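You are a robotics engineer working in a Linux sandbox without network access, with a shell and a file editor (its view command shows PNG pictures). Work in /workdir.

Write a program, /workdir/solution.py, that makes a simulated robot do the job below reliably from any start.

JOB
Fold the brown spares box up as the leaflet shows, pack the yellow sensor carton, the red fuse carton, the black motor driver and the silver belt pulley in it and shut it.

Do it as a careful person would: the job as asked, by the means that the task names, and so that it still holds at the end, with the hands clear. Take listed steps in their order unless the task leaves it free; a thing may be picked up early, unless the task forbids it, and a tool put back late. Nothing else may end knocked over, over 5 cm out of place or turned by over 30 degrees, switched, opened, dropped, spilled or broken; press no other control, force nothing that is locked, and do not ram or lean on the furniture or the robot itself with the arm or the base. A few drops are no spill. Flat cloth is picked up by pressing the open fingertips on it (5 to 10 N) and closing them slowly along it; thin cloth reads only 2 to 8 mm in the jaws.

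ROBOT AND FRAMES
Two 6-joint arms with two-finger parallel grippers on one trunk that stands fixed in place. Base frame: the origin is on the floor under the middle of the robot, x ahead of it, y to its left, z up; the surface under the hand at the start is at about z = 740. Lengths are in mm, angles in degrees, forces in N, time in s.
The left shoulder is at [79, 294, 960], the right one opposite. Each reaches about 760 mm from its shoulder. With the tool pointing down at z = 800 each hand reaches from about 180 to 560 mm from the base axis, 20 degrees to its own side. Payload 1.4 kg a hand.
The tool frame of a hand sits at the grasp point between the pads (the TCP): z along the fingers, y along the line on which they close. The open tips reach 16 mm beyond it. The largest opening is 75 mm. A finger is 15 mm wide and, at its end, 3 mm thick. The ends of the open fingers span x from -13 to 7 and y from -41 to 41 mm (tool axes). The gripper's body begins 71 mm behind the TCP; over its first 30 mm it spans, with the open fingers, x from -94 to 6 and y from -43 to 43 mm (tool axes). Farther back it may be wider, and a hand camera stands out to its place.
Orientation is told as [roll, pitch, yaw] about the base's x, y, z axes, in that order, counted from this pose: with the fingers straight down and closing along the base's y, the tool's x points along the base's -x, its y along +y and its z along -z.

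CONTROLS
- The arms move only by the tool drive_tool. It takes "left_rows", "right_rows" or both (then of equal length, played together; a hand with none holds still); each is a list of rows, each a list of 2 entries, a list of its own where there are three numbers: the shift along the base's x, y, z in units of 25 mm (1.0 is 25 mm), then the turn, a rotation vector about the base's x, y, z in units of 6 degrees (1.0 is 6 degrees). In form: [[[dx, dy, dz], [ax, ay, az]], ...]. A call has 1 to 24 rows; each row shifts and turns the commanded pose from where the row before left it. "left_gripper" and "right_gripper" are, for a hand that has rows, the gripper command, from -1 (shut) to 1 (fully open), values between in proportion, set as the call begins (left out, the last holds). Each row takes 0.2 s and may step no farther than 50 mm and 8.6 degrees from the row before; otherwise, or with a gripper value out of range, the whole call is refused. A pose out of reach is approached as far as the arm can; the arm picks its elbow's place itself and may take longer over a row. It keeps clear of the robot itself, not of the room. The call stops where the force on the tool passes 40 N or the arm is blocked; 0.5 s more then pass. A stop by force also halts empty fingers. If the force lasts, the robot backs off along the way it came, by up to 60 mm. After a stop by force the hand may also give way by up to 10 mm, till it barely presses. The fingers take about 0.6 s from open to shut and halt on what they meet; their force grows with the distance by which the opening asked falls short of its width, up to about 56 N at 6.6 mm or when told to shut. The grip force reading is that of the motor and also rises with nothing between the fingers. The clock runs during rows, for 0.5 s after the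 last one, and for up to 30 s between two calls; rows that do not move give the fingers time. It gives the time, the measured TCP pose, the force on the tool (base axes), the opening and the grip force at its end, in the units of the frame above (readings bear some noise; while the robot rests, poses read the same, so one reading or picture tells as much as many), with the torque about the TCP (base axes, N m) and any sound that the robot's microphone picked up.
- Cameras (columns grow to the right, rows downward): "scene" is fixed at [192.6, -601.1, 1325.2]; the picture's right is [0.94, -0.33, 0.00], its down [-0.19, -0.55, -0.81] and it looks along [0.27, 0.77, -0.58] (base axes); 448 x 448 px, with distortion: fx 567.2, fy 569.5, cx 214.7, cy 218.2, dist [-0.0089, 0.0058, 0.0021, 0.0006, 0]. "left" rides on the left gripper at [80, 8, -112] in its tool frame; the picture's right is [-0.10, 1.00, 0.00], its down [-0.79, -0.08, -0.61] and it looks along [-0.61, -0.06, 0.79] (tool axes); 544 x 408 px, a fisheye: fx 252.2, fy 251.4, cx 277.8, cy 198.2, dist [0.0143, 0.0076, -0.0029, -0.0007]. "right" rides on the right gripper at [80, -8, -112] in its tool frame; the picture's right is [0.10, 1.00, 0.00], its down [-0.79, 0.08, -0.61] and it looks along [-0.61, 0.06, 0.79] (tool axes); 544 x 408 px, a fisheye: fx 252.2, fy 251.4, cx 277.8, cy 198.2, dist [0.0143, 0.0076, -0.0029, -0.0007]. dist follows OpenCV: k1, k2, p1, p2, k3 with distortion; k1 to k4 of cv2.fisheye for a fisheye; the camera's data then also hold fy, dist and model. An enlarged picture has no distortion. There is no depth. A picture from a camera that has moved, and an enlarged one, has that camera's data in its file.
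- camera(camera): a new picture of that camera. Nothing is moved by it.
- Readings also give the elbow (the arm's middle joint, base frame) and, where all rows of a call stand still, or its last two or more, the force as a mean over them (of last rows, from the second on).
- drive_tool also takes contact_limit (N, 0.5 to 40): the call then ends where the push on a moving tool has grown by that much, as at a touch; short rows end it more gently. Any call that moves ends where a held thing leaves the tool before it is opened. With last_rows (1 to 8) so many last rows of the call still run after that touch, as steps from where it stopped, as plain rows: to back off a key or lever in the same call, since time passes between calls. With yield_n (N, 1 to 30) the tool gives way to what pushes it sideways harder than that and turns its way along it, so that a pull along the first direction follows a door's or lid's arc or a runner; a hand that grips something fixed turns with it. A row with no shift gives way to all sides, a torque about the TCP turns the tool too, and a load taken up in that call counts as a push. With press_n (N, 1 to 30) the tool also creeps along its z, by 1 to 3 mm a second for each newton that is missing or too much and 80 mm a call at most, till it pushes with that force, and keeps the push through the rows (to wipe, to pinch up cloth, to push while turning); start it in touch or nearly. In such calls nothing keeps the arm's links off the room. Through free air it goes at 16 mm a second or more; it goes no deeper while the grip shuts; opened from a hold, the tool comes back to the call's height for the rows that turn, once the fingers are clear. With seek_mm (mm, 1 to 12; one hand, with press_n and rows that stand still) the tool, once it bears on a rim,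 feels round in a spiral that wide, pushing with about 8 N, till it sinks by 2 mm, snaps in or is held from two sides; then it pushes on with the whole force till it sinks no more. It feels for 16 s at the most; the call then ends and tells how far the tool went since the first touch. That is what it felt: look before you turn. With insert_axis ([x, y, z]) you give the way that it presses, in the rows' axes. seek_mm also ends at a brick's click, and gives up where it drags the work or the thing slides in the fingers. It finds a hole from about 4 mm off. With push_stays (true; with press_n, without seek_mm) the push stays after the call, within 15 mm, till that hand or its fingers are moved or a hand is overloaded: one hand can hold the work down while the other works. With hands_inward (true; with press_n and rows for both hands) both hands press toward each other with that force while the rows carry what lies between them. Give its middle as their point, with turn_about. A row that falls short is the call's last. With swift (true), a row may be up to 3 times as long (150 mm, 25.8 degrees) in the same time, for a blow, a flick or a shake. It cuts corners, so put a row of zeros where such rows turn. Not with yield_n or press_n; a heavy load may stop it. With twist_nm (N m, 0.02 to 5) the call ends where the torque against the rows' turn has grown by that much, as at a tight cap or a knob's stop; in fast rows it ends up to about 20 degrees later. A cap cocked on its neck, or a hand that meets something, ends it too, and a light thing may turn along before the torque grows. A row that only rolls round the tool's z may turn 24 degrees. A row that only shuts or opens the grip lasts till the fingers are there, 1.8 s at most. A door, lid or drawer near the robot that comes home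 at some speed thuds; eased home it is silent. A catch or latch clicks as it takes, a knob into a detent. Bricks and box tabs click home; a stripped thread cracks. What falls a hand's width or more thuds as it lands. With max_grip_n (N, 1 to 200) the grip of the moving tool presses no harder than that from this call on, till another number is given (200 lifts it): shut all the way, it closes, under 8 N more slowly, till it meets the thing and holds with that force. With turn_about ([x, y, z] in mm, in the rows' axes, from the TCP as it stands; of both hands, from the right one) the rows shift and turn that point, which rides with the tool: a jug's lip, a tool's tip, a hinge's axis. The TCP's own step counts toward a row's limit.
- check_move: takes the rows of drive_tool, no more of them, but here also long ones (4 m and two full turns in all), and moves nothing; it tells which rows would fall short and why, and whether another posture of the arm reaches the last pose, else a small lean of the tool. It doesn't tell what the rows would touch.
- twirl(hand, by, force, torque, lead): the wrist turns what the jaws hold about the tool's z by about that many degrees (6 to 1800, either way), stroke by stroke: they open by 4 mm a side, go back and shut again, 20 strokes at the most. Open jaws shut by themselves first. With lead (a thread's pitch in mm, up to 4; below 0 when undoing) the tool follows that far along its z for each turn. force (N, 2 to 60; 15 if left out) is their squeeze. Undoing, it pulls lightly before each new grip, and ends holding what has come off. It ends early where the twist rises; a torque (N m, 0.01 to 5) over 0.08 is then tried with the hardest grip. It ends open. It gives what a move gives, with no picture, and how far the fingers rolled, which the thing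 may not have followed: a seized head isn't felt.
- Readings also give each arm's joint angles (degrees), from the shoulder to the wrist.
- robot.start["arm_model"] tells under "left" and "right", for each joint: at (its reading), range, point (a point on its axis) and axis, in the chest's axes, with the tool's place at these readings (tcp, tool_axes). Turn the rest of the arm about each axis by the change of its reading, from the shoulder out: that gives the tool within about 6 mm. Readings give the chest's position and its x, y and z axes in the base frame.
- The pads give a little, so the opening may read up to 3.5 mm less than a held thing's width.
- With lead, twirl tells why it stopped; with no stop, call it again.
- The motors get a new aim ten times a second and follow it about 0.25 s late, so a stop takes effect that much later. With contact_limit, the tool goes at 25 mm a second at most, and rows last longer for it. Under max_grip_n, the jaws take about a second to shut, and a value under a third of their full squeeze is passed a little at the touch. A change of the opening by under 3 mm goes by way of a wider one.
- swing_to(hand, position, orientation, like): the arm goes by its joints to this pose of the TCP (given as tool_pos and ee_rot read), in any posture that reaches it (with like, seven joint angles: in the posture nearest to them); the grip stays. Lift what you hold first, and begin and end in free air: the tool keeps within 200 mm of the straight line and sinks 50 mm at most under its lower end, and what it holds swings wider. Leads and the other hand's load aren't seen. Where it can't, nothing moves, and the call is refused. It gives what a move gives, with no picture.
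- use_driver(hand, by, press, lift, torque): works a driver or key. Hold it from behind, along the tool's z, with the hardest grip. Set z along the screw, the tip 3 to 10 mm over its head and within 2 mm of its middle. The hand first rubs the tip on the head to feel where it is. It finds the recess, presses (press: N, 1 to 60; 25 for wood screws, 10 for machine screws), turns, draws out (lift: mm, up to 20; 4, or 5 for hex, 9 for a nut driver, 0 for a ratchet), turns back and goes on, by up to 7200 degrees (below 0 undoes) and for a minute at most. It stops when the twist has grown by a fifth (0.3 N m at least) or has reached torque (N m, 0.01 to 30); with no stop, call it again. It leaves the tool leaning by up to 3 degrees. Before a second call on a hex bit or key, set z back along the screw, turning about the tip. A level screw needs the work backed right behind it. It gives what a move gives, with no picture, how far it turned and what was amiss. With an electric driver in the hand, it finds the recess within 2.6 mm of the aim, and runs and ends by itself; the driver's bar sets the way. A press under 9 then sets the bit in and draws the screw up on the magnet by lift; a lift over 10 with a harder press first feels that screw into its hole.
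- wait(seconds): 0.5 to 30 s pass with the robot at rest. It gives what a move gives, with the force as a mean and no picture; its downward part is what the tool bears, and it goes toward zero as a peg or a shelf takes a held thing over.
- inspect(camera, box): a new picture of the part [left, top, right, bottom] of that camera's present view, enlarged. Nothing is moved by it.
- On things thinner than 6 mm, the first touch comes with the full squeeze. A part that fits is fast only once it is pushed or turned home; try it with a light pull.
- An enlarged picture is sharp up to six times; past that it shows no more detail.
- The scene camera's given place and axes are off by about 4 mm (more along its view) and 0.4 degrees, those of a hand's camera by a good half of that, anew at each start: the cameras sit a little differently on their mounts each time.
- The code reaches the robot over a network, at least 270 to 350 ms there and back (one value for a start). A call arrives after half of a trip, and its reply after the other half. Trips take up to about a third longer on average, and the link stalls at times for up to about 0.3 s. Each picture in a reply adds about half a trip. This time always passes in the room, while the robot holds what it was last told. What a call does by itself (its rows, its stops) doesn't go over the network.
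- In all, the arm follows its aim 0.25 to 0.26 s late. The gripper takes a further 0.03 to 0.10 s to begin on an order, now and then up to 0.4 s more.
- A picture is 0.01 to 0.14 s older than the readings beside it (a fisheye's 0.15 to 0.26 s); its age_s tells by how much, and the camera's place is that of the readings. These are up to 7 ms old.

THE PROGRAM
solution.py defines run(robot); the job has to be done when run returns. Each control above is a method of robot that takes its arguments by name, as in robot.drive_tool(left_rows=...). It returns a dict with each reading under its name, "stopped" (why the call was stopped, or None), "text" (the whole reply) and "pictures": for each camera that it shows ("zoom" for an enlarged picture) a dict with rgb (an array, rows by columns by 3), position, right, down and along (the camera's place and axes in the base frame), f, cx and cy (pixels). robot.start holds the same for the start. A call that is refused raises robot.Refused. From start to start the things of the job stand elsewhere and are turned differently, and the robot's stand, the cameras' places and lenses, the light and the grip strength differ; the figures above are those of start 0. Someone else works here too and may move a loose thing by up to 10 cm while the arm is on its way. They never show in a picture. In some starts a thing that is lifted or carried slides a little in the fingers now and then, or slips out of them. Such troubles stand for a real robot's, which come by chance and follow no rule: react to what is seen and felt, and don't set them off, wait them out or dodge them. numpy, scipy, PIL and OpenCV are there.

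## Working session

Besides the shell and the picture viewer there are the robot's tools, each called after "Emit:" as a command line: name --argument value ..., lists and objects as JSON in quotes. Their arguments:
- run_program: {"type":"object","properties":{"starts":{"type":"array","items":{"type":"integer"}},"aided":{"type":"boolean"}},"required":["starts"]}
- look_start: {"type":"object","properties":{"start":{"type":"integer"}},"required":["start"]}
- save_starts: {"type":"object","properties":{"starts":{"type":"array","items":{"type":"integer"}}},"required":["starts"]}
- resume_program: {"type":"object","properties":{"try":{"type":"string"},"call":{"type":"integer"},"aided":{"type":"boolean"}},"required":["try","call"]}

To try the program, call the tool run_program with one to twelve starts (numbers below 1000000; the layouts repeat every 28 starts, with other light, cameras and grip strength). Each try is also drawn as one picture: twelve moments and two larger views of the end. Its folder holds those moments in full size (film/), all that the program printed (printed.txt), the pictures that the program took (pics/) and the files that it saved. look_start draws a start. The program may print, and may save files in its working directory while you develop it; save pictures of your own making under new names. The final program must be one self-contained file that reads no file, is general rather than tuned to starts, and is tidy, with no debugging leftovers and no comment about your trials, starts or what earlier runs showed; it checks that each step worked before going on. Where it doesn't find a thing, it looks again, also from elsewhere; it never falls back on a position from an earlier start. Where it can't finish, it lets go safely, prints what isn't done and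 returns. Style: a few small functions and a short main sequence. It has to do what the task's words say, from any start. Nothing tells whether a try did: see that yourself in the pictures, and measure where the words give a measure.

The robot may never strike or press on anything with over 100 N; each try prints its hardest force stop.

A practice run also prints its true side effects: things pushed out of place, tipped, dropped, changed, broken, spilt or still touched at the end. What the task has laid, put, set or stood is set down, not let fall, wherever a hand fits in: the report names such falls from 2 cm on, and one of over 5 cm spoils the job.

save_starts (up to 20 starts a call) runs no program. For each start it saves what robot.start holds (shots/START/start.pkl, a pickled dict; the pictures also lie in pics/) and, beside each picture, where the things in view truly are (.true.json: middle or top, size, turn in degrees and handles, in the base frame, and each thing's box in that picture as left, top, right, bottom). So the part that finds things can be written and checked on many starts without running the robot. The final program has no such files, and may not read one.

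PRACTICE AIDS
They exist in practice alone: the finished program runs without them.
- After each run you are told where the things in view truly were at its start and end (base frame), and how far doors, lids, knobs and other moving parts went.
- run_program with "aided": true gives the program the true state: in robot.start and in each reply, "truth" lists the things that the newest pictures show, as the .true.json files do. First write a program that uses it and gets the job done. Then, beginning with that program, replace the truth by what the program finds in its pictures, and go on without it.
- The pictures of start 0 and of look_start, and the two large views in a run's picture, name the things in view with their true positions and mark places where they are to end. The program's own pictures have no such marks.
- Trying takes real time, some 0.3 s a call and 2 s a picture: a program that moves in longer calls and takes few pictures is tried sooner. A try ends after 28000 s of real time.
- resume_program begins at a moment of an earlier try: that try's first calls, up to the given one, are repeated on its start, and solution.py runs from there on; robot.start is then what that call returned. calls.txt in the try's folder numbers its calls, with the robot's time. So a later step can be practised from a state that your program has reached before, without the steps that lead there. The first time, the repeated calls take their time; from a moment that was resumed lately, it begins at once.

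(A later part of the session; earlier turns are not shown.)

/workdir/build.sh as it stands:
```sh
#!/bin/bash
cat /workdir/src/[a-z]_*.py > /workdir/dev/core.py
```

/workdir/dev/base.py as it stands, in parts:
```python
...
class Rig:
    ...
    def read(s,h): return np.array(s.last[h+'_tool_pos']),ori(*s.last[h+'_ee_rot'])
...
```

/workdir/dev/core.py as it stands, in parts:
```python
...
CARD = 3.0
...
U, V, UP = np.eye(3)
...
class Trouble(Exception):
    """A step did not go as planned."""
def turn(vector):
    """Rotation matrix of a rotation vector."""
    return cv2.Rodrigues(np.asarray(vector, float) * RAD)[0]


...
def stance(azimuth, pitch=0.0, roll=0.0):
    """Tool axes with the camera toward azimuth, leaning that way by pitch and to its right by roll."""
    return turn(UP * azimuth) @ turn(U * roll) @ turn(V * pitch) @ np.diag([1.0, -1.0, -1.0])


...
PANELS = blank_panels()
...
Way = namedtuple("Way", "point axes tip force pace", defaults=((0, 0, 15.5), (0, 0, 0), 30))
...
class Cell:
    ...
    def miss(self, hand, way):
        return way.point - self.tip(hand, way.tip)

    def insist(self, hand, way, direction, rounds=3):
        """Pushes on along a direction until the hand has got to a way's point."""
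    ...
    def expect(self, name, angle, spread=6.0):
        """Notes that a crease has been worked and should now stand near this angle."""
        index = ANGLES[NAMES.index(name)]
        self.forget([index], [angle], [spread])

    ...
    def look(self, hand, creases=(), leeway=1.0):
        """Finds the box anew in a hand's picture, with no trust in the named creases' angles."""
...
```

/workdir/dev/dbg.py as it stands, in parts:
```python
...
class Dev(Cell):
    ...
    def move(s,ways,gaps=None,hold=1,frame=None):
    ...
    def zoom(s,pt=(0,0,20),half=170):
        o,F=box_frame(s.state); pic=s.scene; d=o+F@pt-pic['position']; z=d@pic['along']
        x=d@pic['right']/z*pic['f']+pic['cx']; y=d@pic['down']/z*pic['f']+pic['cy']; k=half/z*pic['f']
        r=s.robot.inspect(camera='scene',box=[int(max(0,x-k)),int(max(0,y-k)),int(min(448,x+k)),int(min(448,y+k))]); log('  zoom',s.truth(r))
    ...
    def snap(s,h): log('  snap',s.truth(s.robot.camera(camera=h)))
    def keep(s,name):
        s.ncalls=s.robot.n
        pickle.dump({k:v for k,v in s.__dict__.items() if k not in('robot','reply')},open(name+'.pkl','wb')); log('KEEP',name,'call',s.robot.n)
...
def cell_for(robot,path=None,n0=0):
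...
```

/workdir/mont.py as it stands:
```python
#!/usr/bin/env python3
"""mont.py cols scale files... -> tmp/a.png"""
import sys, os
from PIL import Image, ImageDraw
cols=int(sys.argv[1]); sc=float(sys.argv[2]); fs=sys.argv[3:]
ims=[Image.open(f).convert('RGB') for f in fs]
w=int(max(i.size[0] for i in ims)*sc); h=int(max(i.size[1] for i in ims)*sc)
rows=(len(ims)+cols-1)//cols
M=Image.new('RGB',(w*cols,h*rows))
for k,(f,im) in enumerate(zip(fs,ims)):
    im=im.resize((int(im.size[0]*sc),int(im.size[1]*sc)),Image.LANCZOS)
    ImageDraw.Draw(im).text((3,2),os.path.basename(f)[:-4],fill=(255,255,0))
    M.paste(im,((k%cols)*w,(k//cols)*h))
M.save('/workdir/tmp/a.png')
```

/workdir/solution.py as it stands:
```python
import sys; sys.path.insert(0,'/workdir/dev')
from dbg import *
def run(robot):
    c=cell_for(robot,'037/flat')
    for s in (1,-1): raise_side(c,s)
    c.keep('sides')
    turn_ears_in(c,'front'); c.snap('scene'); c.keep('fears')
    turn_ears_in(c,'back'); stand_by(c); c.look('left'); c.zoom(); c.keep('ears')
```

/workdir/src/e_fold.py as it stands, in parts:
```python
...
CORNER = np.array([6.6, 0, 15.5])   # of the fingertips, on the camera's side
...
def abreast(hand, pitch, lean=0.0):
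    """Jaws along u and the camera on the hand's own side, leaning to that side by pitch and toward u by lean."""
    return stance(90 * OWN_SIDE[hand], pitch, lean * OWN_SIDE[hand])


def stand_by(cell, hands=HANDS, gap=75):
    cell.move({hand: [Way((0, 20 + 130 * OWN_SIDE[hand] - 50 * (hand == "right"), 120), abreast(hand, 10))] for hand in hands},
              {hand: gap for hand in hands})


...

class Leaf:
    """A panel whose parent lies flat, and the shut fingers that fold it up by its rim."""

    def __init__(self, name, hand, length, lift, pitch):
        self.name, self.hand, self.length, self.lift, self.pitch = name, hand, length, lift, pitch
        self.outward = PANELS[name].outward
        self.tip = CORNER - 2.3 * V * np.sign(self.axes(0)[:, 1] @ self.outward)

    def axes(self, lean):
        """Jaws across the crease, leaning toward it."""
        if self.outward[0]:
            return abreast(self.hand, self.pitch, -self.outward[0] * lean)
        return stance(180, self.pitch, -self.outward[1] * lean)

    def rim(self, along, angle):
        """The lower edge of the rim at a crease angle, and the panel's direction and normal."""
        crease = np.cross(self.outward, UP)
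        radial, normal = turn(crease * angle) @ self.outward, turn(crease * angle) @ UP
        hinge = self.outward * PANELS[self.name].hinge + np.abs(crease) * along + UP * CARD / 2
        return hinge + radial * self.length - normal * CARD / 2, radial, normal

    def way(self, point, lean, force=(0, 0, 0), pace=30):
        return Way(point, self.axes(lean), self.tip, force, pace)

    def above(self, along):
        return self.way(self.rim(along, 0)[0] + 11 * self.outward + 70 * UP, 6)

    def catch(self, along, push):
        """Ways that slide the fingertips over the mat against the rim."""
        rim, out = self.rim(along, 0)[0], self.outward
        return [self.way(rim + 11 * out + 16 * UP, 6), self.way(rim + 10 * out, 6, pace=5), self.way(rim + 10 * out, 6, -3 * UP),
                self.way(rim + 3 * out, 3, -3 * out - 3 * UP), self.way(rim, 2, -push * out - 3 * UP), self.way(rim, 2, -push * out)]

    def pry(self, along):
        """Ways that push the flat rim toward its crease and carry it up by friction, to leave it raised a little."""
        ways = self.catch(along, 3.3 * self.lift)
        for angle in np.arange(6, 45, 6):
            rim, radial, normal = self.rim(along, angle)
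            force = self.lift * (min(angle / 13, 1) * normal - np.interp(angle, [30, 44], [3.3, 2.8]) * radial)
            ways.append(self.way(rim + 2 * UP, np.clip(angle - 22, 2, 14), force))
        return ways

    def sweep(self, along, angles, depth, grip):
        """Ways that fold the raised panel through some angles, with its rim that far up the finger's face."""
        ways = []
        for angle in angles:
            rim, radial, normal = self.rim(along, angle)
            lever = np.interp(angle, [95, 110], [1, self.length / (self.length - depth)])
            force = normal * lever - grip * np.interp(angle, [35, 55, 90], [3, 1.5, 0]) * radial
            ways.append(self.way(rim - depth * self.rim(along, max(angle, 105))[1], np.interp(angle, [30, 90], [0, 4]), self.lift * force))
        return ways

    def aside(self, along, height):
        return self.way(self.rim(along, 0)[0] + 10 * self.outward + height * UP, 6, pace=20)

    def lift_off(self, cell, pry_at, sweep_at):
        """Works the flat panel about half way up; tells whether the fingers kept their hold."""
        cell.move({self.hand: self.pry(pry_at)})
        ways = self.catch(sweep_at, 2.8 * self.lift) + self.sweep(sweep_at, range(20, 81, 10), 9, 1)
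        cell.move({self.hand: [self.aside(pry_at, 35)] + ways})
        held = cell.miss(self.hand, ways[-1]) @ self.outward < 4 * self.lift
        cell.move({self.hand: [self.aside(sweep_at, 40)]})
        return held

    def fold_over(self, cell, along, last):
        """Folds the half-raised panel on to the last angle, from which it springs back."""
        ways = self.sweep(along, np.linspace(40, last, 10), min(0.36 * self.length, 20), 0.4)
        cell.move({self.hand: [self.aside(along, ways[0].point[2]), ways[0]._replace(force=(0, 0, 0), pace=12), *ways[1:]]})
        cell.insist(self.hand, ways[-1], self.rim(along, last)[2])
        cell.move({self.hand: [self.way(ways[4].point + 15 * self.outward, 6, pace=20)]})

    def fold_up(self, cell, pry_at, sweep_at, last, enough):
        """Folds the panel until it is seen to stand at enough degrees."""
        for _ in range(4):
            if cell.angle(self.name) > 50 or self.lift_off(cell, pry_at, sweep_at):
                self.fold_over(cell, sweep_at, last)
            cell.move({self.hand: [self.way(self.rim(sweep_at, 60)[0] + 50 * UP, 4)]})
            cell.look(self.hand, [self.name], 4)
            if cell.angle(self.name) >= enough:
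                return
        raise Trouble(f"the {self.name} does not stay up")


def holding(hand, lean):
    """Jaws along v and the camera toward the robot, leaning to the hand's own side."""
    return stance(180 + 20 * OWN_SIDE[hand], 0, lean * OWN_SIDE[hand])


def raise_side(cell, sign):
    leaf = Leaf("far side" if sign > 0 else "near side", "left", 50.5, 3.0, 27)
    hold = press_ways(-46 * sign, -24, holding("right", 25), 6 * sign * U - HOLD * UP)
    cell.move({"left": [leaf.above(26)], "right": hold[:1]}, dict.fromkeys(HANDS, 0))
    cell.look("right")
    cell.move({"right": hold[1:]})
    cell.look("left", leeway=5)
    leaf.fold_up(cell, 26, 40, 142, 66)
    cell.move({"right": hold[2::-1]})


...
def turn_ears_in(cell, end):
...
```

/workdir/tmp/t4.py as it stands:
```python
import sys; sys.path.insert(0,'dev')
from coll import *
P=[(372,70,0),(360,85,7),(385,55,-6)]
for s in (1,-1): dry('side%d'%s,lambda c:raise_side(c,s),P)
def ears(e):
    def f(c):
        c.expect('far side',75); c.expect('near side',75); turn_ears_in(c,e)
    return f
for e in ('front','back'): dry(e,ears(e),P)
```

View /workdir/start0/pics/000_scene.png

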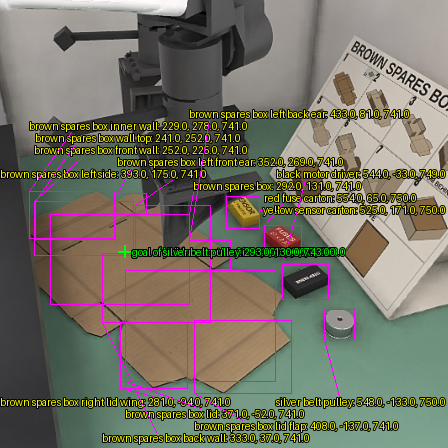

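```bash
cd /workdir; ./lg; cat runs/041_start10/calls.txt | tail -45 | cut -c1-150; ls runs/041_start10/pics | tr '\n' ' '
```

```text
/workdir/runs/041_start10
t54 l(146,26,70)e(0,1,5) r(-46,-24,75)e(-3,-2,-4)| L1 r 234 (402,61,1)|t58 r(-46,-24,3)e(-8,-2,-1)| L2 l 137 (400,59,1)|t64 l(123,26,36)e(-1,16,-13) (401,67,741,5,0) FS=27|t71 l(97,40,42)e(5,0,-5) FS=62|t72 l(144,40,40)e(0,2,4) FS=28|t76 l(59,40,23)e(-5,-1,1) FS=132|t78 l(109,40,34)e(1,-1,6) FS=68|t80 l(111,40,94)e(0,1,-2)| L3 l 161 (408,74,6) FS=80|t83 r(-46,-24,75)e(0,1,-1) (408,73,742,5,0)|t86 l(-146,26,70)e(-2,2,1) r(46,-24,75)e(1,-1,3)| L4 r 98 (407,71,5)|t90 r(46,-24,3)e(-3,5,0)| L5 l 165 (400,70,6)|t96 l(-123,26,36)e(71,-11,11) (414,75,741,3,0)|t103 l(-97,40,42)e(29,-5,6)|t105 l(-144,40,40)e(4,-2,1)|t106 l(-111,40,94)e(1,-1,1)| L6 l 83 (400,72,4) NS=41|t112 l(-123,26,36)e(11,12,-6) (417,76,741,1,0) NS=43|t120 l(-97,40,42)e(1,2,-3) NS=65|t121 l(-144,40,40)e(3,-1,0) NS=31|t125 l(-59,40,23)e(-57,5,-4) (420,78,741,-2,0) NS=28|t126 l(-52,40,13)e(-65,10,-4) (423,79,741,-3,0) NS=17|t128 l(-45,40,4)e(-69,18,-7) (427,81,741,-5,0) NS=2|t129 l(-37,40,-6)e(-76,19,2)|t131 l(-109,40,34)e(-2,0,-2) NS=13|t132 l(-111,40,94)e(0,-3,-1)| L7 l 53 (397,70,1) NS=64|t138 l(-59,40,23)e(25,1,0)|t139 l(-109,40,34)e(5,-3,-1)|t141 l(-111,40,94)e(0,0,-2)| L8 l 74 (397,73,-1)|t146 l(-59,40,23)e(24,1,-1)|t148 l(-109,40,34)e(5,-2,-2)|t149 l(-111,40,94)e(0,-1,1)| L9 l 77 (400,75,-2) NS=58|
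24 48.8 s drive_tool
25 49.1 s camera
26 49.4 s camera
27 53.9 s drive_tool
28 54.2 s camera
29 58.0 s drive_tool
30 58.4 s camera
31 63.9 s drive_tool
32 69.6 s drive_tool
33 70.8 s drive_tool
34 72.5 s drive_tool
35 76.3 s drive_tool
36 78.0 s drive_tool
37 79.6 s drive_tool
38 80.0 s camera
39 83.2 s drive_tool
40 86.1 s drive_tool
41 86.4 s camera
42 90.2 s drive_tool
43 90.5 s camera
44 96.1 s drive_tool
45 101.8 s drive_tool
46 103.0 s drive_tool
47 104.7 s drive_tool
48 106.3 s drive_tool
49 106.7 s camera
50 112.5 s drive_tool
51 118.2 s drive_tool
52 119.5 s drive_tool
53 121.1 s drive_tool
54 125.0 s drive_tool
55 126.2 s drive_tool
56 127.5 s drive_tool
57 128.7 s drive_tool
58 130.8 s drive_tool
59 132.4 s drive_tool
60 132.7 s camera
61 137.6 s drive_tool
62 139.2 s drive_tool
63 140.9 s drive_tool
64 141.2 s camera
65 146.1 s drive_tool
66 147.7 s drive_tool
67 149.4 s drive_tool
68 149.7 s camera
037_right.json 037_right.png 040_right.json 040_right.png 042_left.json 042_left.png 053_left.json 053_left.png 057_right.json 057_right.png 060_left.json 060_left.png 068_left.json 068_left.png 082_left.json 082_left.png 087_left.json 087_left.png 092_left.json 092_left.png fit001.jpg fit002.jpg fit003.jpg fit004.jpg fit005.jpg fit006.jpg fit007.jpg fit008.jpg fit009.jpg 
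```

```bash
cd /workdir; ./mont.py 3 0.6 runs/041_start10/pics/fit00{2,3,4,5,6,7}.jpg; cp tmp/a.png tmp/b.png; ./mont.py 4 0.8 runs/041_start10/film/0{4,5,6,7,8,9}*.png runs/041_start10/film/1*.png
```

```text
(no output)
```

View /workdir/tmp/b.png

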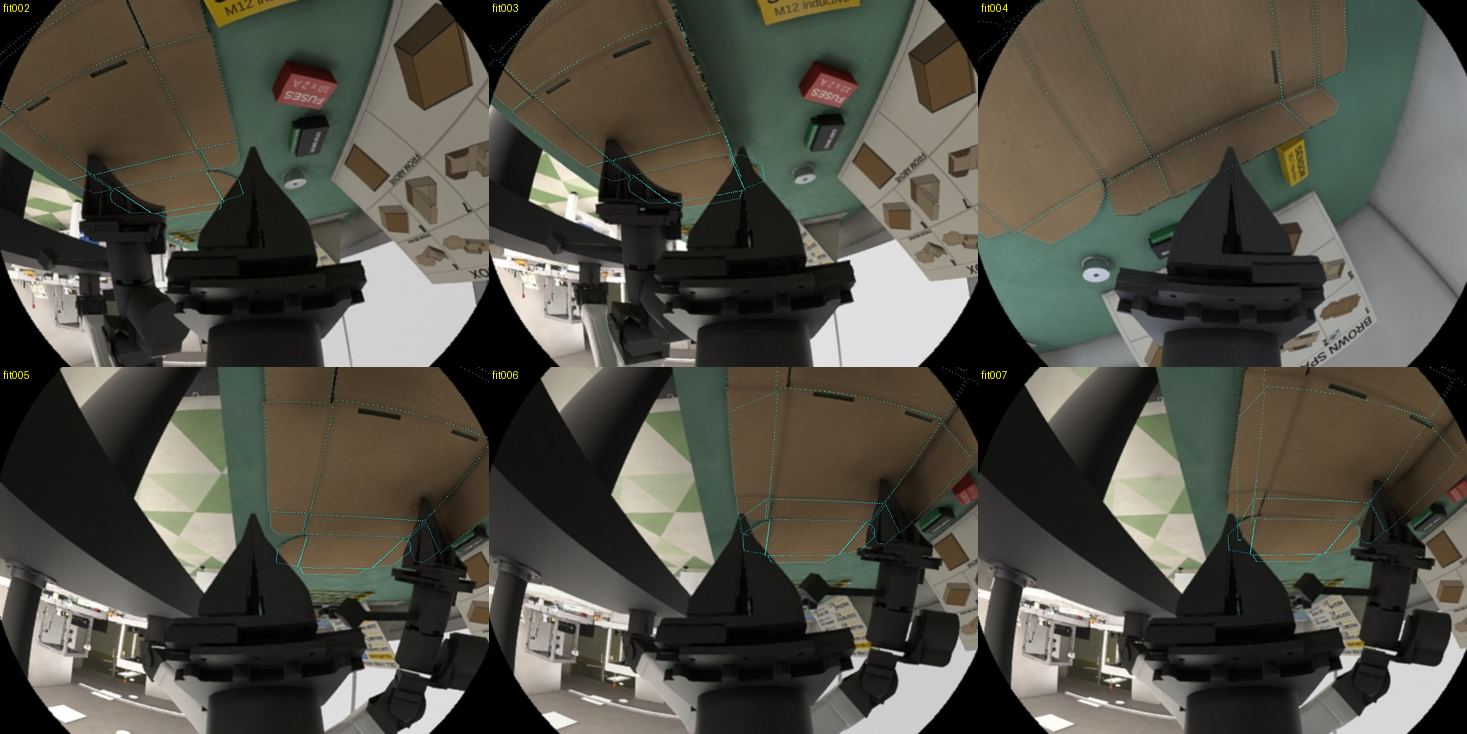

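View /workdir/tmp/a.png

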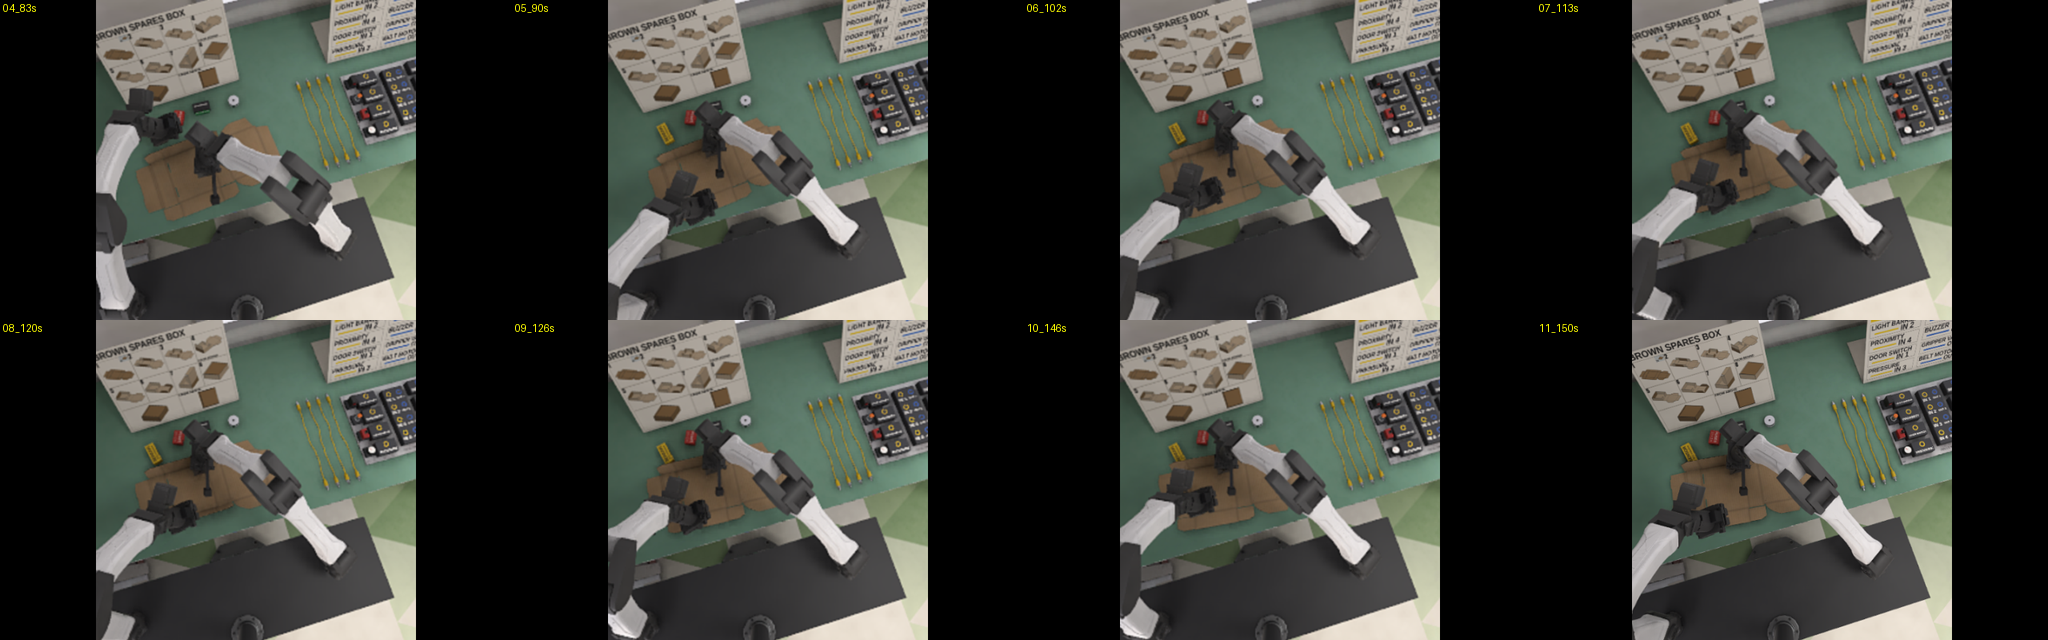

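```bash
cd /workdir; grep -l "max_grip\|press_n" runs/*/solution.py | tr '\n' ' '; echo; for d in runs/0{03,04,05,06,07,08,09,10,11,12,13,14,15,16,17,18,19,20,21,22,23,24,25}*; do echo "$d: $(wc -l < $d/solution.py) $(grep -o 'def [a-z_]*' $d/solution.py | tr '\n' ' ' | sed 's/def //g')"; done; cat dev/kin.py | head -30; python3 -c "import mujoco" 
```

```text
runs/009_start8/solution.py runs/010_start8/solution.py runs/011_start8/solution.py 
runs/003_start9: 10 run 
runs/004_start9: 30 show run 
runs/005_start0: 27 run 
runs/006_start9: 26 run 
runs/007_start9: 25 run 
runs/008_start8: 24 run 
runs/009_start8: 27 run 
runs/010_start8: 19 run 
runs/011_start8: 18 run 
runs/012_start8: 26 scoop both run 
runs/013_start8: 24 scoop run 
runs/014_start8: 24 scoop run 
runs/015_start8: 24 scoop run 
runs/016_start8: 27 scoop run at sweep 
runs/017_start8: 24 scoop run at  sweep free 
runs/018_start8: 15 scoop run 
runs/019_start8: 18 scoop zoom run 
runs/020_start8: 18 ls trial run 
runs/021_start8: 18 ls trial run 
runs/022_start8: 18 ls trial run 
runs/023_start8: 13 ls run st 
runs/024_start8: 27 ls trial run 
runs/025_start9: 28 run ok ro 
from base import *
J=[0,1,3,4,5,6]
class Kin:
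    def __init__(s,m):
        s.at=np.array(m['at'])[J]; s.rng=np.array(m['range'])[J]; s.pt=np.array(m['point'])[J]+[0,0,960]
        s.ax=np.array(m['axis'])[J]; s.ax/=np.linalg.norm(s.ax,axis=1)[:,None]
        s.tcp=np.array(m['tcp'])+[0,0,960]; U,_,V=np.linalg.svd(np.array(m['tool_axes']).T); s.R=U@V
    def fk(s,q,full=False):
        R=np.eye(3); t=np.zeros(3); ax=[];pt=[]
        for i in range(6):
            ax.append(R@s.ax[i]); pt.append(R@s.pt[i]+t)
            Q=rot(s.ax[i],q[i]-s.at[i]); t=t+R@(s.pt[i]-Q@s.pt[i]); R=R@Q
        p=R@s.tcp+t; R=R@s.R
        if full:
            ax=np.array(ax);pt=np.array(pt)
            return p,R,np.r_[np.cross(ax,p-pt).T*np.pi/180,ax.T],pt
        return p,R
    def ik(s,p,R,q=None):
        if q is None:
            az=np.degrees(np.arctan2(*(p-s.pt[0])[1::-1]))*s.ax[0][2]
            q=np.array([az,40,90,50,90,0.])
        for _ in range(30):
            a,A,Jm,_=s.fk(q,True); e=np.r_[p-a,rotvec(R@A.T)]
            if np.abs(e).max()<0.05: break
            d=np.linalg.solve(Jm.T@Jm+0.01*np.eye(6),Jm.T@e); q=q+d*min(1,25/np.abs(d).max())
        return q,np.abs(e).max(),np.minimum(q-s.rng[:,0],s.rng[:,1]-q).min()
```

```bash
cd /workdir; cat runs/009_start8/solution.py; echo ----; cat runs/010_start8/solution.py; echo ----; cat runs/011_start8/solution.py; echo; for r in 009 010 011; do cat runs/${r}_start8/printed.txt | cut -c1-170 | head -24; done
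```

```text
import sys; sys.path.insert(0,'/workdir/dev')
from rig import *
def run(robot):
    g=Cell(robot)
    for p,R in (([0,40,150],tool([.2,0,-1],[-1,0,0])),([30,0,100],tool([0,-.3,-1],[0,1,0])),([100,20,60],tool([0,0,-1],[-1,1,0]))):
        g.move(left=W(p,R,F=[0,0,0]),hold=2); g.look('left')
    # stiffness: closed tip on the mat
    R=tool([0,0,-1],[-1,1,0])
    g.move(left=[W([130,190,40],R),W([130,190,10],R,mm=10)],grip={'left':-1},hold=3)
    for z in (6,4,2,0,-2): g.move(left=W([130,190,z],R),hold=3)
    for F in ([0,0,-5],[0,0,-10],[0,0,-15],[5,0,-15],[-5,0,-15],[0,5,-15],[0,-5,-15],[0,0,-5]):
        g.move(left=W([130,190,0],R,F=F,n=2),hold=5)
    g.move(left=W([130,190,40],R))
    # pinch
    R=tool([0,0,-1],[0,1,0]); s=np.sign(R[0,1]); tip=(0,-s*39.5,16)
    R=rot([0,1,0],2.2)@R
    g.move(left=[W([68,20,40],R,tip),W([68,20,12],R,tip,mm=10)],grip={'left':1},hold=3); g.look('left',1)
    g.move(left=W([68,20,3],R,tip,mm=4))
    g.move(left=W([68,20,3],R,tip,F=[0,0,-14]),hold=3); g.shot('left'); g.keep('s1.pkl')
    tip=(0,-s*33,16)
    g.move(left=W([68,20,3],R,tip,F=[0,0,-14],n=2),grip={'left':0.5},max_grip_n=8,hold=5); g.shot('left'); g.angles(g.shots[-1])
    for a in (4,8,12,18,25):
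        g.move(left=W([68,20,3],rot([0,1,0],-a)@R,tip,F=[0,0,-14],n=2),hold=2); g.angles()
    g.shot('left'); g.scene()
    g.move(left=W([68,20,3],rot([0,1,0],-a)@R,(0,-s*39.5,16),F=[0,0,-14],n=2),grip={'left':1},hold=4); g.angles()
    g.shot('left')
    g.save()
----
import sys; sys.path.insert(0,'/workdir/dev')
from rig import *
G=lambda gap: gap/37.5-1
def run(robot):
    g=Cell(robot)
    for p,R in (([0,40,150],tool([.2,0,-1],[-1,0,0])),([30,0,100],tool([0,-.3,-1],[0,1,0])),([100,-20,60],tool([0,0,-1],[0,1,0]))):
        g.move(left=W(p,R,F=[0,0,0]),hold=2); g.look('left')
    R=tool([0,0,-1],[0,1,0]); s=np.sign(R[0,1]); T=lambda gap:(0,-s*(gap/2+1),16)
    R=rot([0,1,0],2.8)@R; P=[75,10,3]; F=[0,0,-15]
    g.move(left=[W([75,10,12],R,T(68),mm=15)],grip={'left':G(68)},hold=3); g.look('left')
    g.move(left=W(P,R,T(68),mm=4))
    g.move(left=W(P,R,T(68),F=F),hold=3); g.keep('s1.pkl')
    g.move(left=W(P,R,T(58.5),F=F,n=3),grip={'left':-1},max_grip_n=8,hold=5); g.shot('left'); g.angles(g.shots[-1])
    for a in (4,8,12,18,25):
        g.move(left=W(P,rot([0,1,0],-a)@R,T(58),F=F,n=2),hold=2); g.angles()
    g.shot('left'); g.scene()
    g.move(left=W(P,rot([0,1,0],-a)@R,T(70),F=F,n=2),grip={'left':G(70)},hold=4); g.angles()
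    g.shot('left')
    g.save()
----
import sys; sys.path.insert(0,'/workdir/dev')
from rig import *
G=lambda gap: gap/37.5-1
def run(robot):
    g=Cell(robot,'/workdir/runs/010_start8/s1.pkl')
    R=tool([0,0,-1],[0,1,0]); s=np.sign(R[0,1]); T=lambda gap:(0,-s*(gap/2+1),16)
    R=rot([0,1,0],2.8)@R; P=[75,10,3]; F=[0,0,-15]
    for top in (17,35,35,35):
        g.move(left=W(P,R,T(58.5),F=F,n=3),grip={'left':-1},max_grip_n=13,hold=5); g.angles()
        gap=g.last['left_finger_gap']
        for a in (top/2,top):
            g.move(left=W(P,rot([0,1,0],-a)@R,T(gap+2),F=F,n=4),hold=2); g.angles()
        g.shot('left')
        g.move(left=W(P,rot([0,1,0],-a)@R,T(66),F=F,n=2),grip={'left':G(66)},hold=4); g.angles()
        g.move(left=W(P,R,T(66),F=F),hold=2); g.angles()
    g.shot('left'); g.scene()
    g.keep('s2.pkl')
    g.save()
```

```bash
cd /workdir; for r in 009 010 011; do ls runs/${r}_start8 | tr '\n' ' '; echo; cat runs/${r}_start8/log.txt | cut -c1-200 | tail -22; done
```

```text
calls.txt film film.png log.txt pics printed.txt s1.pkl shots.pkl solution.py 
l want [130. 190.   0.] err [-2.8 -1.2 -3.6] [-0.3  0.1 -0.2] F [-0.2  4.4 14.8] gap 0.2 44.9
l want [130. 190.   0.] err [-2.5  1.9 -2.3] [ 0.1  0.2 -0. ] F [-0.5 -0.4  5.4] gap 0.2 44.7
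l want [130. 190.  40.] err [4.5 1.9 2.7] [ 0.2 -0.8 -0.1] F [-0.3  0.1 -1.2] gap 0.2 44.9
l want [68. 20. 12.] err [-2.  -1.  -1.2] [ 0.   0.3 -0.3] F [-0.2 -0.3  1.6] gap 74.8 0.1
look left n 137 innov [-1.9  1.5  3.   0.4 -0.6  0.4] box [ 341.6  156.6 -347.1]
l want [68. 20.  3.] err [-0.6 -1.3  4.8] [ 0.2  0.1 -0. ] F [-4.4  1.7  4.6] gap 74.7 0.1
l want [68. 20.  3.] err [-0.6 -1.6  3.1] [ 0.1  0.  -0. ] F [-6.6  2.5 18. ] gap 74.0 0.1
l want [68. 20.  3.] err [ 4.3 -3.1  2.5] [-0.7 -1.4 -0. ] F [ 2.7 -1.1 15.2] gap 57.2 0.2
   TRUTH BW=0 FW=0 IW=0 LBE=0 LFE=0 LLW=0 LS=0 RFE=0 RS=0 WT=0 [(341.0, 157.0, 741.0, -167.0, 0)]
l want [68. 20.  3.] err [ 3.7 -2.9  2.4] [-0.4 -1.2  0.2] F [ 3.  -1.3 15.1] gap 57.0 0.1
   TRUTH BW=0 FW=0 IW=0 LBE=0 LFE=0 LLW=0 LS=0 RFE=0 RS=0 WT=0 [(341.0, 157.0, 741.0, -167.0, 0)]
l want [68. 20.  3.] err [ 3.4 -2.8  2.7] [-0.9 -0.8  0.2] F [ 2.9 -1.3 15.1] gap 56.9 0.0
   TRUTH BW=0 FW=0 IW=0 LBE=0 LFE=0 LLW=0 LS=0 RFE=0 RS=0 WT=0 [(341.0, 157.0, 741.0, -167.0, 0)]
l want [68. 20.  3.] err [ 2.8 -2.8  2.6] [-0.9 -0.7  0.2] F [ 2.5 -1.5 14.9] gap 56.8 0.1
   TRUTH BW=0 FW=0 IW=0 LBE=0 LFE=0 LLW=0 LS=0 RFE=0 RS=0 WT=0 [(341.0, 157.0, 741.0, -167.0, 0)]
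l want [68. 20.  3.] err [ 2.1 -2.7  2.5] [-1.  -0.5  0.1] F [ 2.5 -1.2 15. ] gap 56.7 0.1
   TRUTH BW=0 FW=0 IW=0 LBE=0 LFE=0 LLW=0 LS=0 RFE=0 RS=0 WT=0 [(341.0, 157.0, 741.0, -167.0, 0)]
l want [68. 20.  3.] err [ 0.9 -2.2  2.1] [-1.  -0.2 -0. ] F [ 2.7 -0.5 14.6] gap 56.4 0.1
   TRUTH BW=0 FW=0 IW=0 LBE=0 LFE=0 LLW=0 LS=0 RFE=0 RS=0 WT=0 [(341.0, 157.0, 741.0, -167.0, 0)]
   TRUTH BW=0 FW=0 IW=0 LBE=0 LFE=0 LLW=0 LS=0 RFE=0 RS=0 WT=0 [(341.0, 157.0, 741.0, -167.0, 0)]
l want [68. 20.  3.] err [ 4.4 -0.7  2.8] [ 0.2 -1.   0.3] F [-2.   1.3 13.5] gap 73.9 0.1
   TRUTH BW=0 FW=0 IW=0 LBE=0 LFE=0 LLW=0 LS=0 RFE=0 RS=0 WT=0 [(341.0, 157.0, 741.0, -167.0, 0)]
calls.txt film film.png log.txt pics printed.txt s1.pkl shots.pkl solution.py 
look left n 181 sd [1.1 1.4 0.4] innov [-0.9  2.   1.   0.2  0.3  0.5] box [ 341.  157. -347.]
l want [100. -20.  60.] err [-0.9  0.5 -1.7] [-0.1  0.1  0.1] F [-2.8  3.1  0.1] gap 74.8 0.0
look left n 146 sd [0.7 1.  1.1] innov [-0.8  0.4 -1.1  0.2  0.4  0.2] box [ 341.  157. -347.]
l want [75. 10. 12.] err [-1.3  0.4 -2.3] [ 0.2  0.2 -0.1] F [-0.1 -0.3  1.6] gap 68.2 0.1
look left n 141 sd [1.5 1.6 6. ] innov [-2.3 -2.6  5.4  0.4 -1.1 -0.1] box [ 341.  157. -347.]
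l want [75. 10.  3.] err [-1.7 -0.1  0.1] [ 0.1  0.1 -0.2] F [-1.  -0.7  2.9] gap 68.2 0.1
l want [75. 10.  3.] err [-2.5  1.   0.7] [ 0.3  0.2 -0.2] F [-3.5 -0.3 18.5] gap 67.7 0.0
l want [75. 10.  3.] err [ 1.8 -0.6  1. ] [-0.3 -0.7 -0.3] F [ 2.8 -1.7 14.1] gap 56.2 9.9
   TRUTH LS=1 [(343.0, 158.0, 741.0, -167.0, 0)]
l want [75. 10.  3.] err [ 1.8 -1.5  0.9] [-0.6 -0.4 -0.4] F [ 3.7 -1.5 14.5] gap 56.1 9.4
   TRUTH LS=5 [(343.0, 158.0, 741.0, -167.0, 0)]
l want [75. 10.  3.] err [ 2.1 -1.4  1. ] [-0.6 -0.4 -0.4] F [ 3.4 -1.3 14.5] gap 55.9 8.3
   TRUTH LS=9 [(343.0, 158.0, 741.0, -167.0, 0)]
l want [75. 10.  3.] err [ 2.5 -1.8  1.1] [-0.7 -0.6 -0.4] F [ 3.2 -1.1 14.4] gap 55.4 7.6
   TRUTH LS=14 [(343.0, 158.0, 741.0, -167.0, 0)]
l want [75. 10.  3.] err [ 2.4 -1.7  1.3] [-0.9 -0.4 -0.4] F [ 3.7 -1.7 13.8] gap 55.4 4.6
   TRUTH LS=20 [(343.0, 158.0, 741.0, -167.0, 0)]
l want [75. 10.  3.] err [-2.  -2.5 -1.7] [-1.2 -0.1 -0.1] F [ 2.4 -0.9 11.5] gap 36.7 0.1
   TRUTH LS=4 [(342.0, 157.0, 741.0, -167.0, 0)]
   TRUTH LS=4 [(344.0, 158.0, 741.0, -168.0, 0)]
l want [75. 10.  3.] err [ 9.  -1.2  1.5] [-0.3 -2.2  0.5] F [-0.7  1.5 11.7] gap 69.1 0.1
   TRUTH LS=4 [(343.0, 157.0, 741.0, -168.0, 0)]
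calls.txt film film.png log.txt pics printed.txt s2.pkl shots.pkl solution.py 
   TRUTH  [(339.0, 154.0, 742.0, -168.0, 0)]
l want [75. 10.  3.] err [ 3.3 -3.   1. ] [-0.8 -0.8 -0.1] F [ 1.6 -1.2 14.5] gap 47.7 15.3
   TRUTH  [(341.0, 154.0, 742.0, -168.0, 0)]
l want [75. 10.  3.] err [ 2.3 -4.2 -0.9] [-1.4 -1.  -0. ] F [ 3.  -1.3 12.4] gap 31.2 0.1
   TRUTH  [(342.0, 155.0, 742.0, -168.0, 0)]
l want [75. 10.  3.] err [-9.  -3.1 -9.5] [-1.7  2.5 -0.5] F [ 3.7 -1.   7.7] gap 0.0 22.9
   TRUTH  [(344.0, 156.0, 741.0, -168.0, 0)]
l want [75. 10.  3.] err [ 7.4 -3.5  2.4] [-1.  -1.3  0.6] F [1.4 0.4 8.6] gap 64.9 0.1
   TRUTH  [(339.0, 152.0, 741.0, -167.0, 0)]
l want [75. 10.  3.] err [ 6.6 -2.1  0.4] [ 0.2 -1.6 -0. ] F [-2.7  1.  16.3] gap 65.5 0.0
   TRUTH  [(339.0, 152.0, 742.0, -167.0, 0)]
l want [75. 10.  3.] err [ 3.1 -3.4  0.8] [-1. -1. -0.] F [ 1.6 -1.3 14.6] gap 48.0 16.2
   TRUTH  [(341.0, 153.0, 742.0, -167.0, 0)]
l want [75. 10.  3.] err [ 1.1 -4.8 -1. ] [-1.  -0.6  0.1] F [ 3.  -1.2 12.3] gap 29.5 0.1
   TRUTH LS=1 [(342.0, 153.0, 742.0, -168.0, 0)]
l want [75. 10.  3.] err [-8.4 -4.1 -9.9] [-1.8  2.1 -0.9] F [ 3.5 -1.7  7.5] gap 0.1 45.5
   TRUTH  [(345.0, 154.0, 741.0, -168.0, 0)]
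l want [75. 10.  3.] err [ 6.9 -4.3  2.5] [-1.2 -1.1  0.2] F [1.8 0.3 8.4] gap 65.3 0.1
   TRUTH  [(339.0, 152.0, 741.0, -168.0, 0)]
l want [75. 10.  3.] err [ 5.9 -2.9  0.3] [-0.1 -1.6 -0.2] F [-2.9  0.7 16.7] gap 65.8 0.0
   TRUTH  [(338.0, 151.0, 742.0, -168.0, 0)]
   TRUTH  [(338.0, 151.0, 742.0, -168.0, 0)]
```

```bash
cd /workdir; for r in 012 013 016 020 024; do echo "#### $r"; tail -n +3 runs/${r}_start8/solution.py | cut -c1-210; done
```

```text
#### 012
G=lambda gap: gap/37.5-1
SG={'left':1,'right':-1}
def scoop(h,phi,gap,cam):
    s=SG[h]; R=tool([-s*np.sin(phi*RAD),0,-np.cos(phi*RAD)],[0,cam,0])
    return R,(0,np.sign(R[0,1])*s*gap/2,15.5)
CAM={'left':1,'right':-1}
def both(g,f,**kw): g.move(**{h:f(h,SG[h]) for h in HANDS},**kw)
def run(robot):
    g=Cell(robot)
    g.move(left=W([60,100,150],tool([0,-.2,-1],[0,1,0])),right=W([-60,-120,150],tool([0,.2,-1],[0,-1,0])),hold=2); g.look('left'); g.look('right')
    S={h:scoop(h,10,40,CAM[h]) for h in HANDS}
    both(g,lambda h,s:W([s*125,0,100],*S[h]),hold=2); g.look('left'); g.look('right')
    both(g,lambda h,s:W([s*138,0,40],*S[h]),hold=2); g.look('left'); g.look('right')
    both(g,lambda h,s:[W([s*138,0,8],*S[h],mm=12),W([s*138,0,0],*S[h],mm=4,F=[0,0,-3])],hold=2,grip={h:G(40) for h in HANDS})
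    g.keep('s0.pkl')
    both(g,lambda h,s:W([s*134.5,0,0],*S[h],F=[-s*10,0,-2],n=5),hold=2); g.angles(); g.shot('left'); g.shot('right')
    g.keep('s1.pkl')
    for a in (8,16,25,35):
        c,n=np.cos(a*RAD),np.sin(a*RAD)
        both(g,lambda h,s:W([s*(84+50.5*c),0,50.5*n],*S[h],F=[-s*10,0,0],n=4),hold=1); g.angles()
    g.scene(); g.keep('s2.pkl')
    both(g,lambda h,s:W([s*140,0,50.5*n],*S[h],n=4),hold=1); g.angles()
    g.scene(); g.keep('s3.pkl')
    g.save()
#### 013
G=lambda gap: gap/37.5-1
def scoop(s,phi,gap,cam):
    R=tool([-s*np.sin(phi*RAD),0,-np.cos(phi*RAD)],[0,cam,0])
    return R,(0,np.sign(R[0,1])*s*gap/2,15.5)
def run(robot):
    g=Cell(robot)
    RH=tool([0,.5,-1],[0,1,0])
    g.move(left=W([60,100,150],tool([0,-.2,-1],[0,1,0])),right=W([-20,-160,150],RH),hold=2); g.look('left'); g.look('right')
    S=scoop(1,10,40,1)
    g.move(left=W([125,30,100],*S),right=W([-30,-60,70],RH),hold=2); g.look('left'); g.look('right')
    g.move(left=W([138,10,40],*S),right=[W([-30,-20,12],RH),W([-30,-20,4],RH,mm=4),W([-30,-20,4],RH,F=[0,0,-20])],hold=2); g.look('left')
    g.move(left=[W([138,10,8],*S,mm=12),W([138,10,0],*S,mm=4,F=[0,0,-3])],hold=2,grip={'left':G(40)})
    g.keep('s0.pkl')
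    g.move(left=W([134.5,10,0],*S,F=[-10,0,-2],n=5),hold=2); g.angles(); g.shot('left'); g.shot('right')
    g.keep('s1.pkl')
    for a in (8,16,25,35):
        c,n=np.cos(a*RAD),np.sin(a*RAD)
        g.move(left=W([84+50.5*c,10,50.5*n],*S,F=[-10,0,0],n=4),hold=1); g.angles()
    g.shot('right'); g.keep('s2.pkl')
    g.move(left=W([140,10,50.5*n],*S,n=4),hold=1); g.angles()
    g.shot('right'); g.keep('s3.pkl')
    g.save()
#### 016
G=lambda gap: gap/37.5-1
def scoop(s,phi,gap,cam):
    R=tool([-s*np.sin(phi*RAD),0,-np.cos(phi*RAD)],[0,cam,0])
    return R,(0,np.sign(R[0,1])*s*gap/2,15.5)
def run(robot):
    g=Cell(robot,'/workdir/runs/015_start8/s3.pkl')
    S=scoop(1,10,40,1)
    g.move(left=[W([145,10,25],*S),W([145,10,2],*S,mm=8)])
    def at(a,r=50.5,dz=-8): return np.array([83+r*np.cos(a*RAD)+1.5*np.sin(a*RAD),10,1.5+r*np.sin(a*RAD)+dz])
    def sweep(a0,a1,r,dz,f=3):
        ws=[W(at(a,r,dz),*S,F=f*np.array([-max(np.sin(a*RAD),.9*(a<90)),0,np.cos(a*RAD)]),n=2) for a in np.linspace(a0,a1,int(abs(a1-a0)/8)+2)]
        g.move(left=ws,hold=2); g.angles()
    sweep(10,45,50.5,-8); g.shot('right')
    g.move(left=W(at(45)+[22,0,0],*S,n=4)); g.angles()
    g.move(left=W(at(30,dz=-15)+[10,0,0],*S,n=3))
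    sweep(30,70,50.5,-15); g.shot('right')
    g.move(left=W(at(70,dz=-15)+[25,0,0],*S,n=4)); g.angles()
    sweep(60,100,38,0); g.shot('right')
    g.move(left=W(at(100,38,0)+[35,0,0],*S,n=4)); g.angles()
    g.keep('s4.pkl')
    sweep(90,130,40,0); g.shot('right')
    g.move(left=W(at(80,40,0)+[10,0,0],*S,n=4)); g.angles(); g.shot('right')
    robot.wait(seconds=10); g.angles(robot.wait(seconds=10))
    g.keep('s5.pkl')
    g.save()
#### 020
G=lambda gap: gap/37.5-1
def ls(g): return [x['now'] for x in g.last['truth'] if x['name'].endswith('left side')][0]
def trial(g,phi,follow,f,roll=0,rows=1,top=48,down=3):
    gap=40; R=rot([1,0,0],roll)@tool([-np.sin(phi*RAD),0,-np.cos(phi*RAD)],[0,1,0]); T=(6.6*np.sign(roll)*np.sign(-R[2,0])*np.sign(roll) if roll else 0,np.sign(R[0,1])*gap/2,15.5)
    g.move(left=[W([141,10,12],R,T),W([141,10,0],R,T,mm=5,F=[0,0,-down]),W([134.5,10,0],R,T,F=[-f-down*.8,0,-down],n=4)],hold=1)
    ws=[]
    for a in np.arange(4,top+1,4):
        c,n=np.cos(a*RAD),np.sin(a*RAD); t=.5+a/50
        ws.append(W([84+50.5*c,10,50.5*n+4],rot([0,1,0],-a*follow)@R,T,F=[-f*c-t*n,0,-f*n+t*c],n=rows))
    g.move(left=ws,hold=0); a=ls(g)
    g.move(left=[W(ws[-1].p+[0,0,15],R,T),W([145,10,55],R,T)],quiet=True)
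    log('TRIAL',phi,follow,f,roll,rows,'held',a,'rest',ls(g)); return ls(g)>2
def run(robot):
    g=Cell(robot,'/workdir/runs/015_start8/s0.pkl')
    for v in ((10,0,4),(10,0,7),(5,0,5),(5,.5,5),(5,1,5)):
        if trial(g,*v): break
#### 024
G=lambda gap: gap/37.5-1
def ls(g): return [x['now'] for x in g.last['truth'] if x['name'].endswith('left side')][0]
def trial(g,name,R,T,gap,f=2.5,down=3):
    g.move(left=[W([143,10,40],R,T),W([143,10,12],R,T),W([141,10,0],R,T,mm=5,F=[0,0,-down]),W([134.5,10,0],R,T,F=[-f-down*.8,0,-down],n=4)],hold=1,grip={'left':G(gap)})
    out=[]
    for a in np.arange(2.5,20,2.5):
        c,n=np.cos(a*RAD),np.sin(a*RAD); t=.5+a/50
        g.move(left=W([84+50.5*c,10,50.5*n+4],R,T,F=[-f*c-t*n,0,-f*n+t*c],n=1),hold=0,quiet=True)
        p=g.inbox('left',T); b=ls(g); out.append('%.1f/%.1f'%(b,p[2]-50.5*np.sin(b*RAD)))
        if p[0]<125 or b>10.5: break
    g.move(left=[W(p+[8,0,0],R,T),W(p+[8,0,15],R,T),W([145,10,40],R,T)],quiet=True)
    log('TRIAL',name,*out,'rest',ls(g))
def run(robot):
    g=Cell(robot,'/workdir/runs/015_start8/s0.pkl')
    sc=lambda phi,cam=[0,1,0]: tool([-np.sin(phi*RAD),0,-np.cos(phi*RAD)],cam)
    s=np.sign(sc(10)[0,1])
    g.move(left=W([143,10,20],sc(10),(0,s*20,15.5)))
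    trial(g,'inner5',sc(5),(0,s*30,15.5),60)
    trial(g,'inner18',sc(18),(0,s*20,15.5),40)
    trial(g,'corner+',rot([1,0,0],20)@sc(6),(6*np.sign((rot([1,0,0],20)@sc(6))[2,0])*-1,s*20,15.5),40)
    trial(g,'corner-',rot([1,0,0],-20)@sc(6),(6*np.sign((rot([1,0,0],-20)@sc(6))[2,0])*-1,s*20,15.5),40)
    trial(g,'outer0',sc(0),(0,-s*2.3,15.5),0)
    trial(g,'outer12',sc(12),(0,-s*2.3,15.5),0)
    trial(g,'edge0',sc(0,[-1,0,0]),(6.6,0,15.5),0)
    trial(g,'edge-8',sc(-8,[-1,0,0]),(6.6,0,15.5),0)
```

```bash
cd /workdir; python3 - <<'E'
import re
s=open('src/e_fold.py').read()
a=s.index('class Leaf:'); b=s.index('def holding(')
s=s[:a]+'''class Leaf:
    """A panel whose parent lies flat, and the hand that folds it up; lift is the force this takes at its rim."""

    SPAN, UNDERCUT = 40, 22

    def __init__(self, name, hand, length, lift, pitch):
        self.name, self.hand, self.length, self.lift, self.pitch = name, hand, length, lift, pitch
        self.outward = PANELS[name].outward
        outer = V * np.sign(self.axes(0)[:, 1] @ self.outward)
        self.nail, self.pad = CORNER - 2.3 * outer, CORNER + self.SPAN / 2 * outer

    def axes(self, lean):
        """Jaws across the crease, leaning toward it."""
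        if self.outward[0]:
            return abreast(self.hand, self.pitch, -self.outward[0] * lean)
        return stance(180, self.pitch, -self.outward[1] * lean)

    def rim(self, along, angle):
        """The lower edge of the rim at a crease angle, and the panel's direction and normal."""
        crease = np.cross(self.outward, UP)
        radial, normal = turn(crease * angle) @ self.outward, turn(crease * angle) @ UP
        hinge = self.outward * PANELS[self.name].hinge + np.abs(crease) * along + UP * CARD / 2
        return hinge + radial * self.length - normal * CARD / 2, radial, normal

    def beside(self, along, height, lean, tip, force=(0, 0, 0), pace=30):
        return Way(self.rim(along, 0)[0] + 10 * self.outward + height * UP, self.axes(lean), tip, force, pace)

    def landing(self, along, lean, tip):
        """Ways that set a fingertip on the mat beside the flat panel."""
        return [self.beside(along, 16, lean, tip), self.beside(along, 0, lean, tip, pace=5), self.beside(along, 0, lean, tip, -3 * UP)]

    def pry(self, along):
        """Ways that push the flat rim toward its crease with shut fingers and carry it up a little by friction."""
        rim, push = self.rim(along, 0)[0], -3 * self.lift * self.outward
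        ways = self.landing(along, 6, self.nail) + [
            Way(rim + 3 * self.outward, self.axes(3), self.nail, -3 * self.outward - 3 * UP),
            Way(rim, self.axes(2), self.nail, push - 3 * UP), Way(rim, self.axes(2), self.nail, push)]
        for angle in range(6, 31, 6):
            rim, radial, normal = self.rim(along, angle)
            force = self.lift * (min(angle / 13, 1) * normal - 3 * radial)
            ways.append(Way(rim + 2 * UP, self.axes(np.clip(angle - 10, 3, 20)), self.nail, force))
        return ways + [self.beside(along, 32, 0, self.nail)]

    def scoop(self, along, last):
        """Ways that slide a leaning fingertip under the raised rim and lead the panel round to the last angle."""
        axes = self.axes(-self.UNDERCUT)
        under = self.rim(along, 0)[0] - 5 * self.outward
        ways = self.landing(along, -12, self.pad) + [Way(under, axes, self.pad, -4 * self.outward - 2 * UP, 8)]
        for angle in np.linspace(16, last, 14):
            rim, radial, normal = self.rim(along, angle)
            depth = np.interp(angle, [16, 40, 80], [9, 14, min(0.3 * self.length, 18)])
            lever = np.interp(angle, [60, 75], [1, self.length / (self.length - depth)])
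            force = self.lift * lever * normal - np.interp(angle, [30, 70], [3.5, 0]) * radial
            ways.append(Way(rim - depth * self.rim(along, max(angle, 90 - self.UNDERCUT))[1], axes, self.pad, force))
        return ways

    def fold_up(self, cell, along, last):
        """Folds the panel to the last angle, from which it springs about half way back."""
        hand, onward = self.hand, self.rim(along, last)[2]
        for _ in range(5):
            cell.move({hand: self.pry(along)}, {hand: 0}, hold=0)
            ways = self.scoop(along, last)
            cell.move({hand: ways}, {hand: self.SPAN})
            held = abs(cell.miss(hand, ways[-1]) @ onward) < 13
            if held:
                cell.insist(hand, ways[-1], onward)
            back = [way._replace(force=(0, 0, 0)) for way in ways[-3:-10:-3]]
            cell.move({hand: back + [self.beside(along, 75, 0, self.nail)]})
            cell.expect(self.name, last / 2 if held else 5)
            cell.look(hand, leeway=6)
            if held:
                return
        raise Trouble(f"the {self.name} does not come up")


'''+s[b:]
s=s.replace('leaf.above(26)','leaf.beside(30, 75, 0, leaf.nail)').replace('leaf.fold_up(cell, 26, 40, 142, 66)','leaf.fold_up(cell, 30, 140)')
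open('src/e_fold.py','w').write(s)
E
./build.sh; python3 tmp/t4.py
cat > solution.py <<'E'
import sys; sys.path.insert(0,'/workdir/dev')
from dbg import *
def run(robot):
    c=cell_for(robot,'037/flat')
    for s in (1,-1): raise_side(c,s)
    c.keep('sides')
    turn_ears_in(c,'front'); c.snap('scene'); c.keep('fears')
    turn_ears_in(c,'back'); stand_by(c); c.look('left'); c.zoom(); c.keep('ears')
E
```

```text
side1                  REACH@3 left |  29@3(7,19)  40@1 14 | REACH@3 left
side-1                  31@3(6,13)  12@3 15 |  31@3(6,13)   1@3 13 |  31@3(6,13)  25@3 18
front                   47@6(7,13)  17@5 16 |  47@6(7,13) -15@5  8 |  47@3(7,19)  44@5 23
back                    47@6(13,7)  18@5 29 |  47@6(13,7)  24@5 27 |  47@6(13,7)  13@5 28
```

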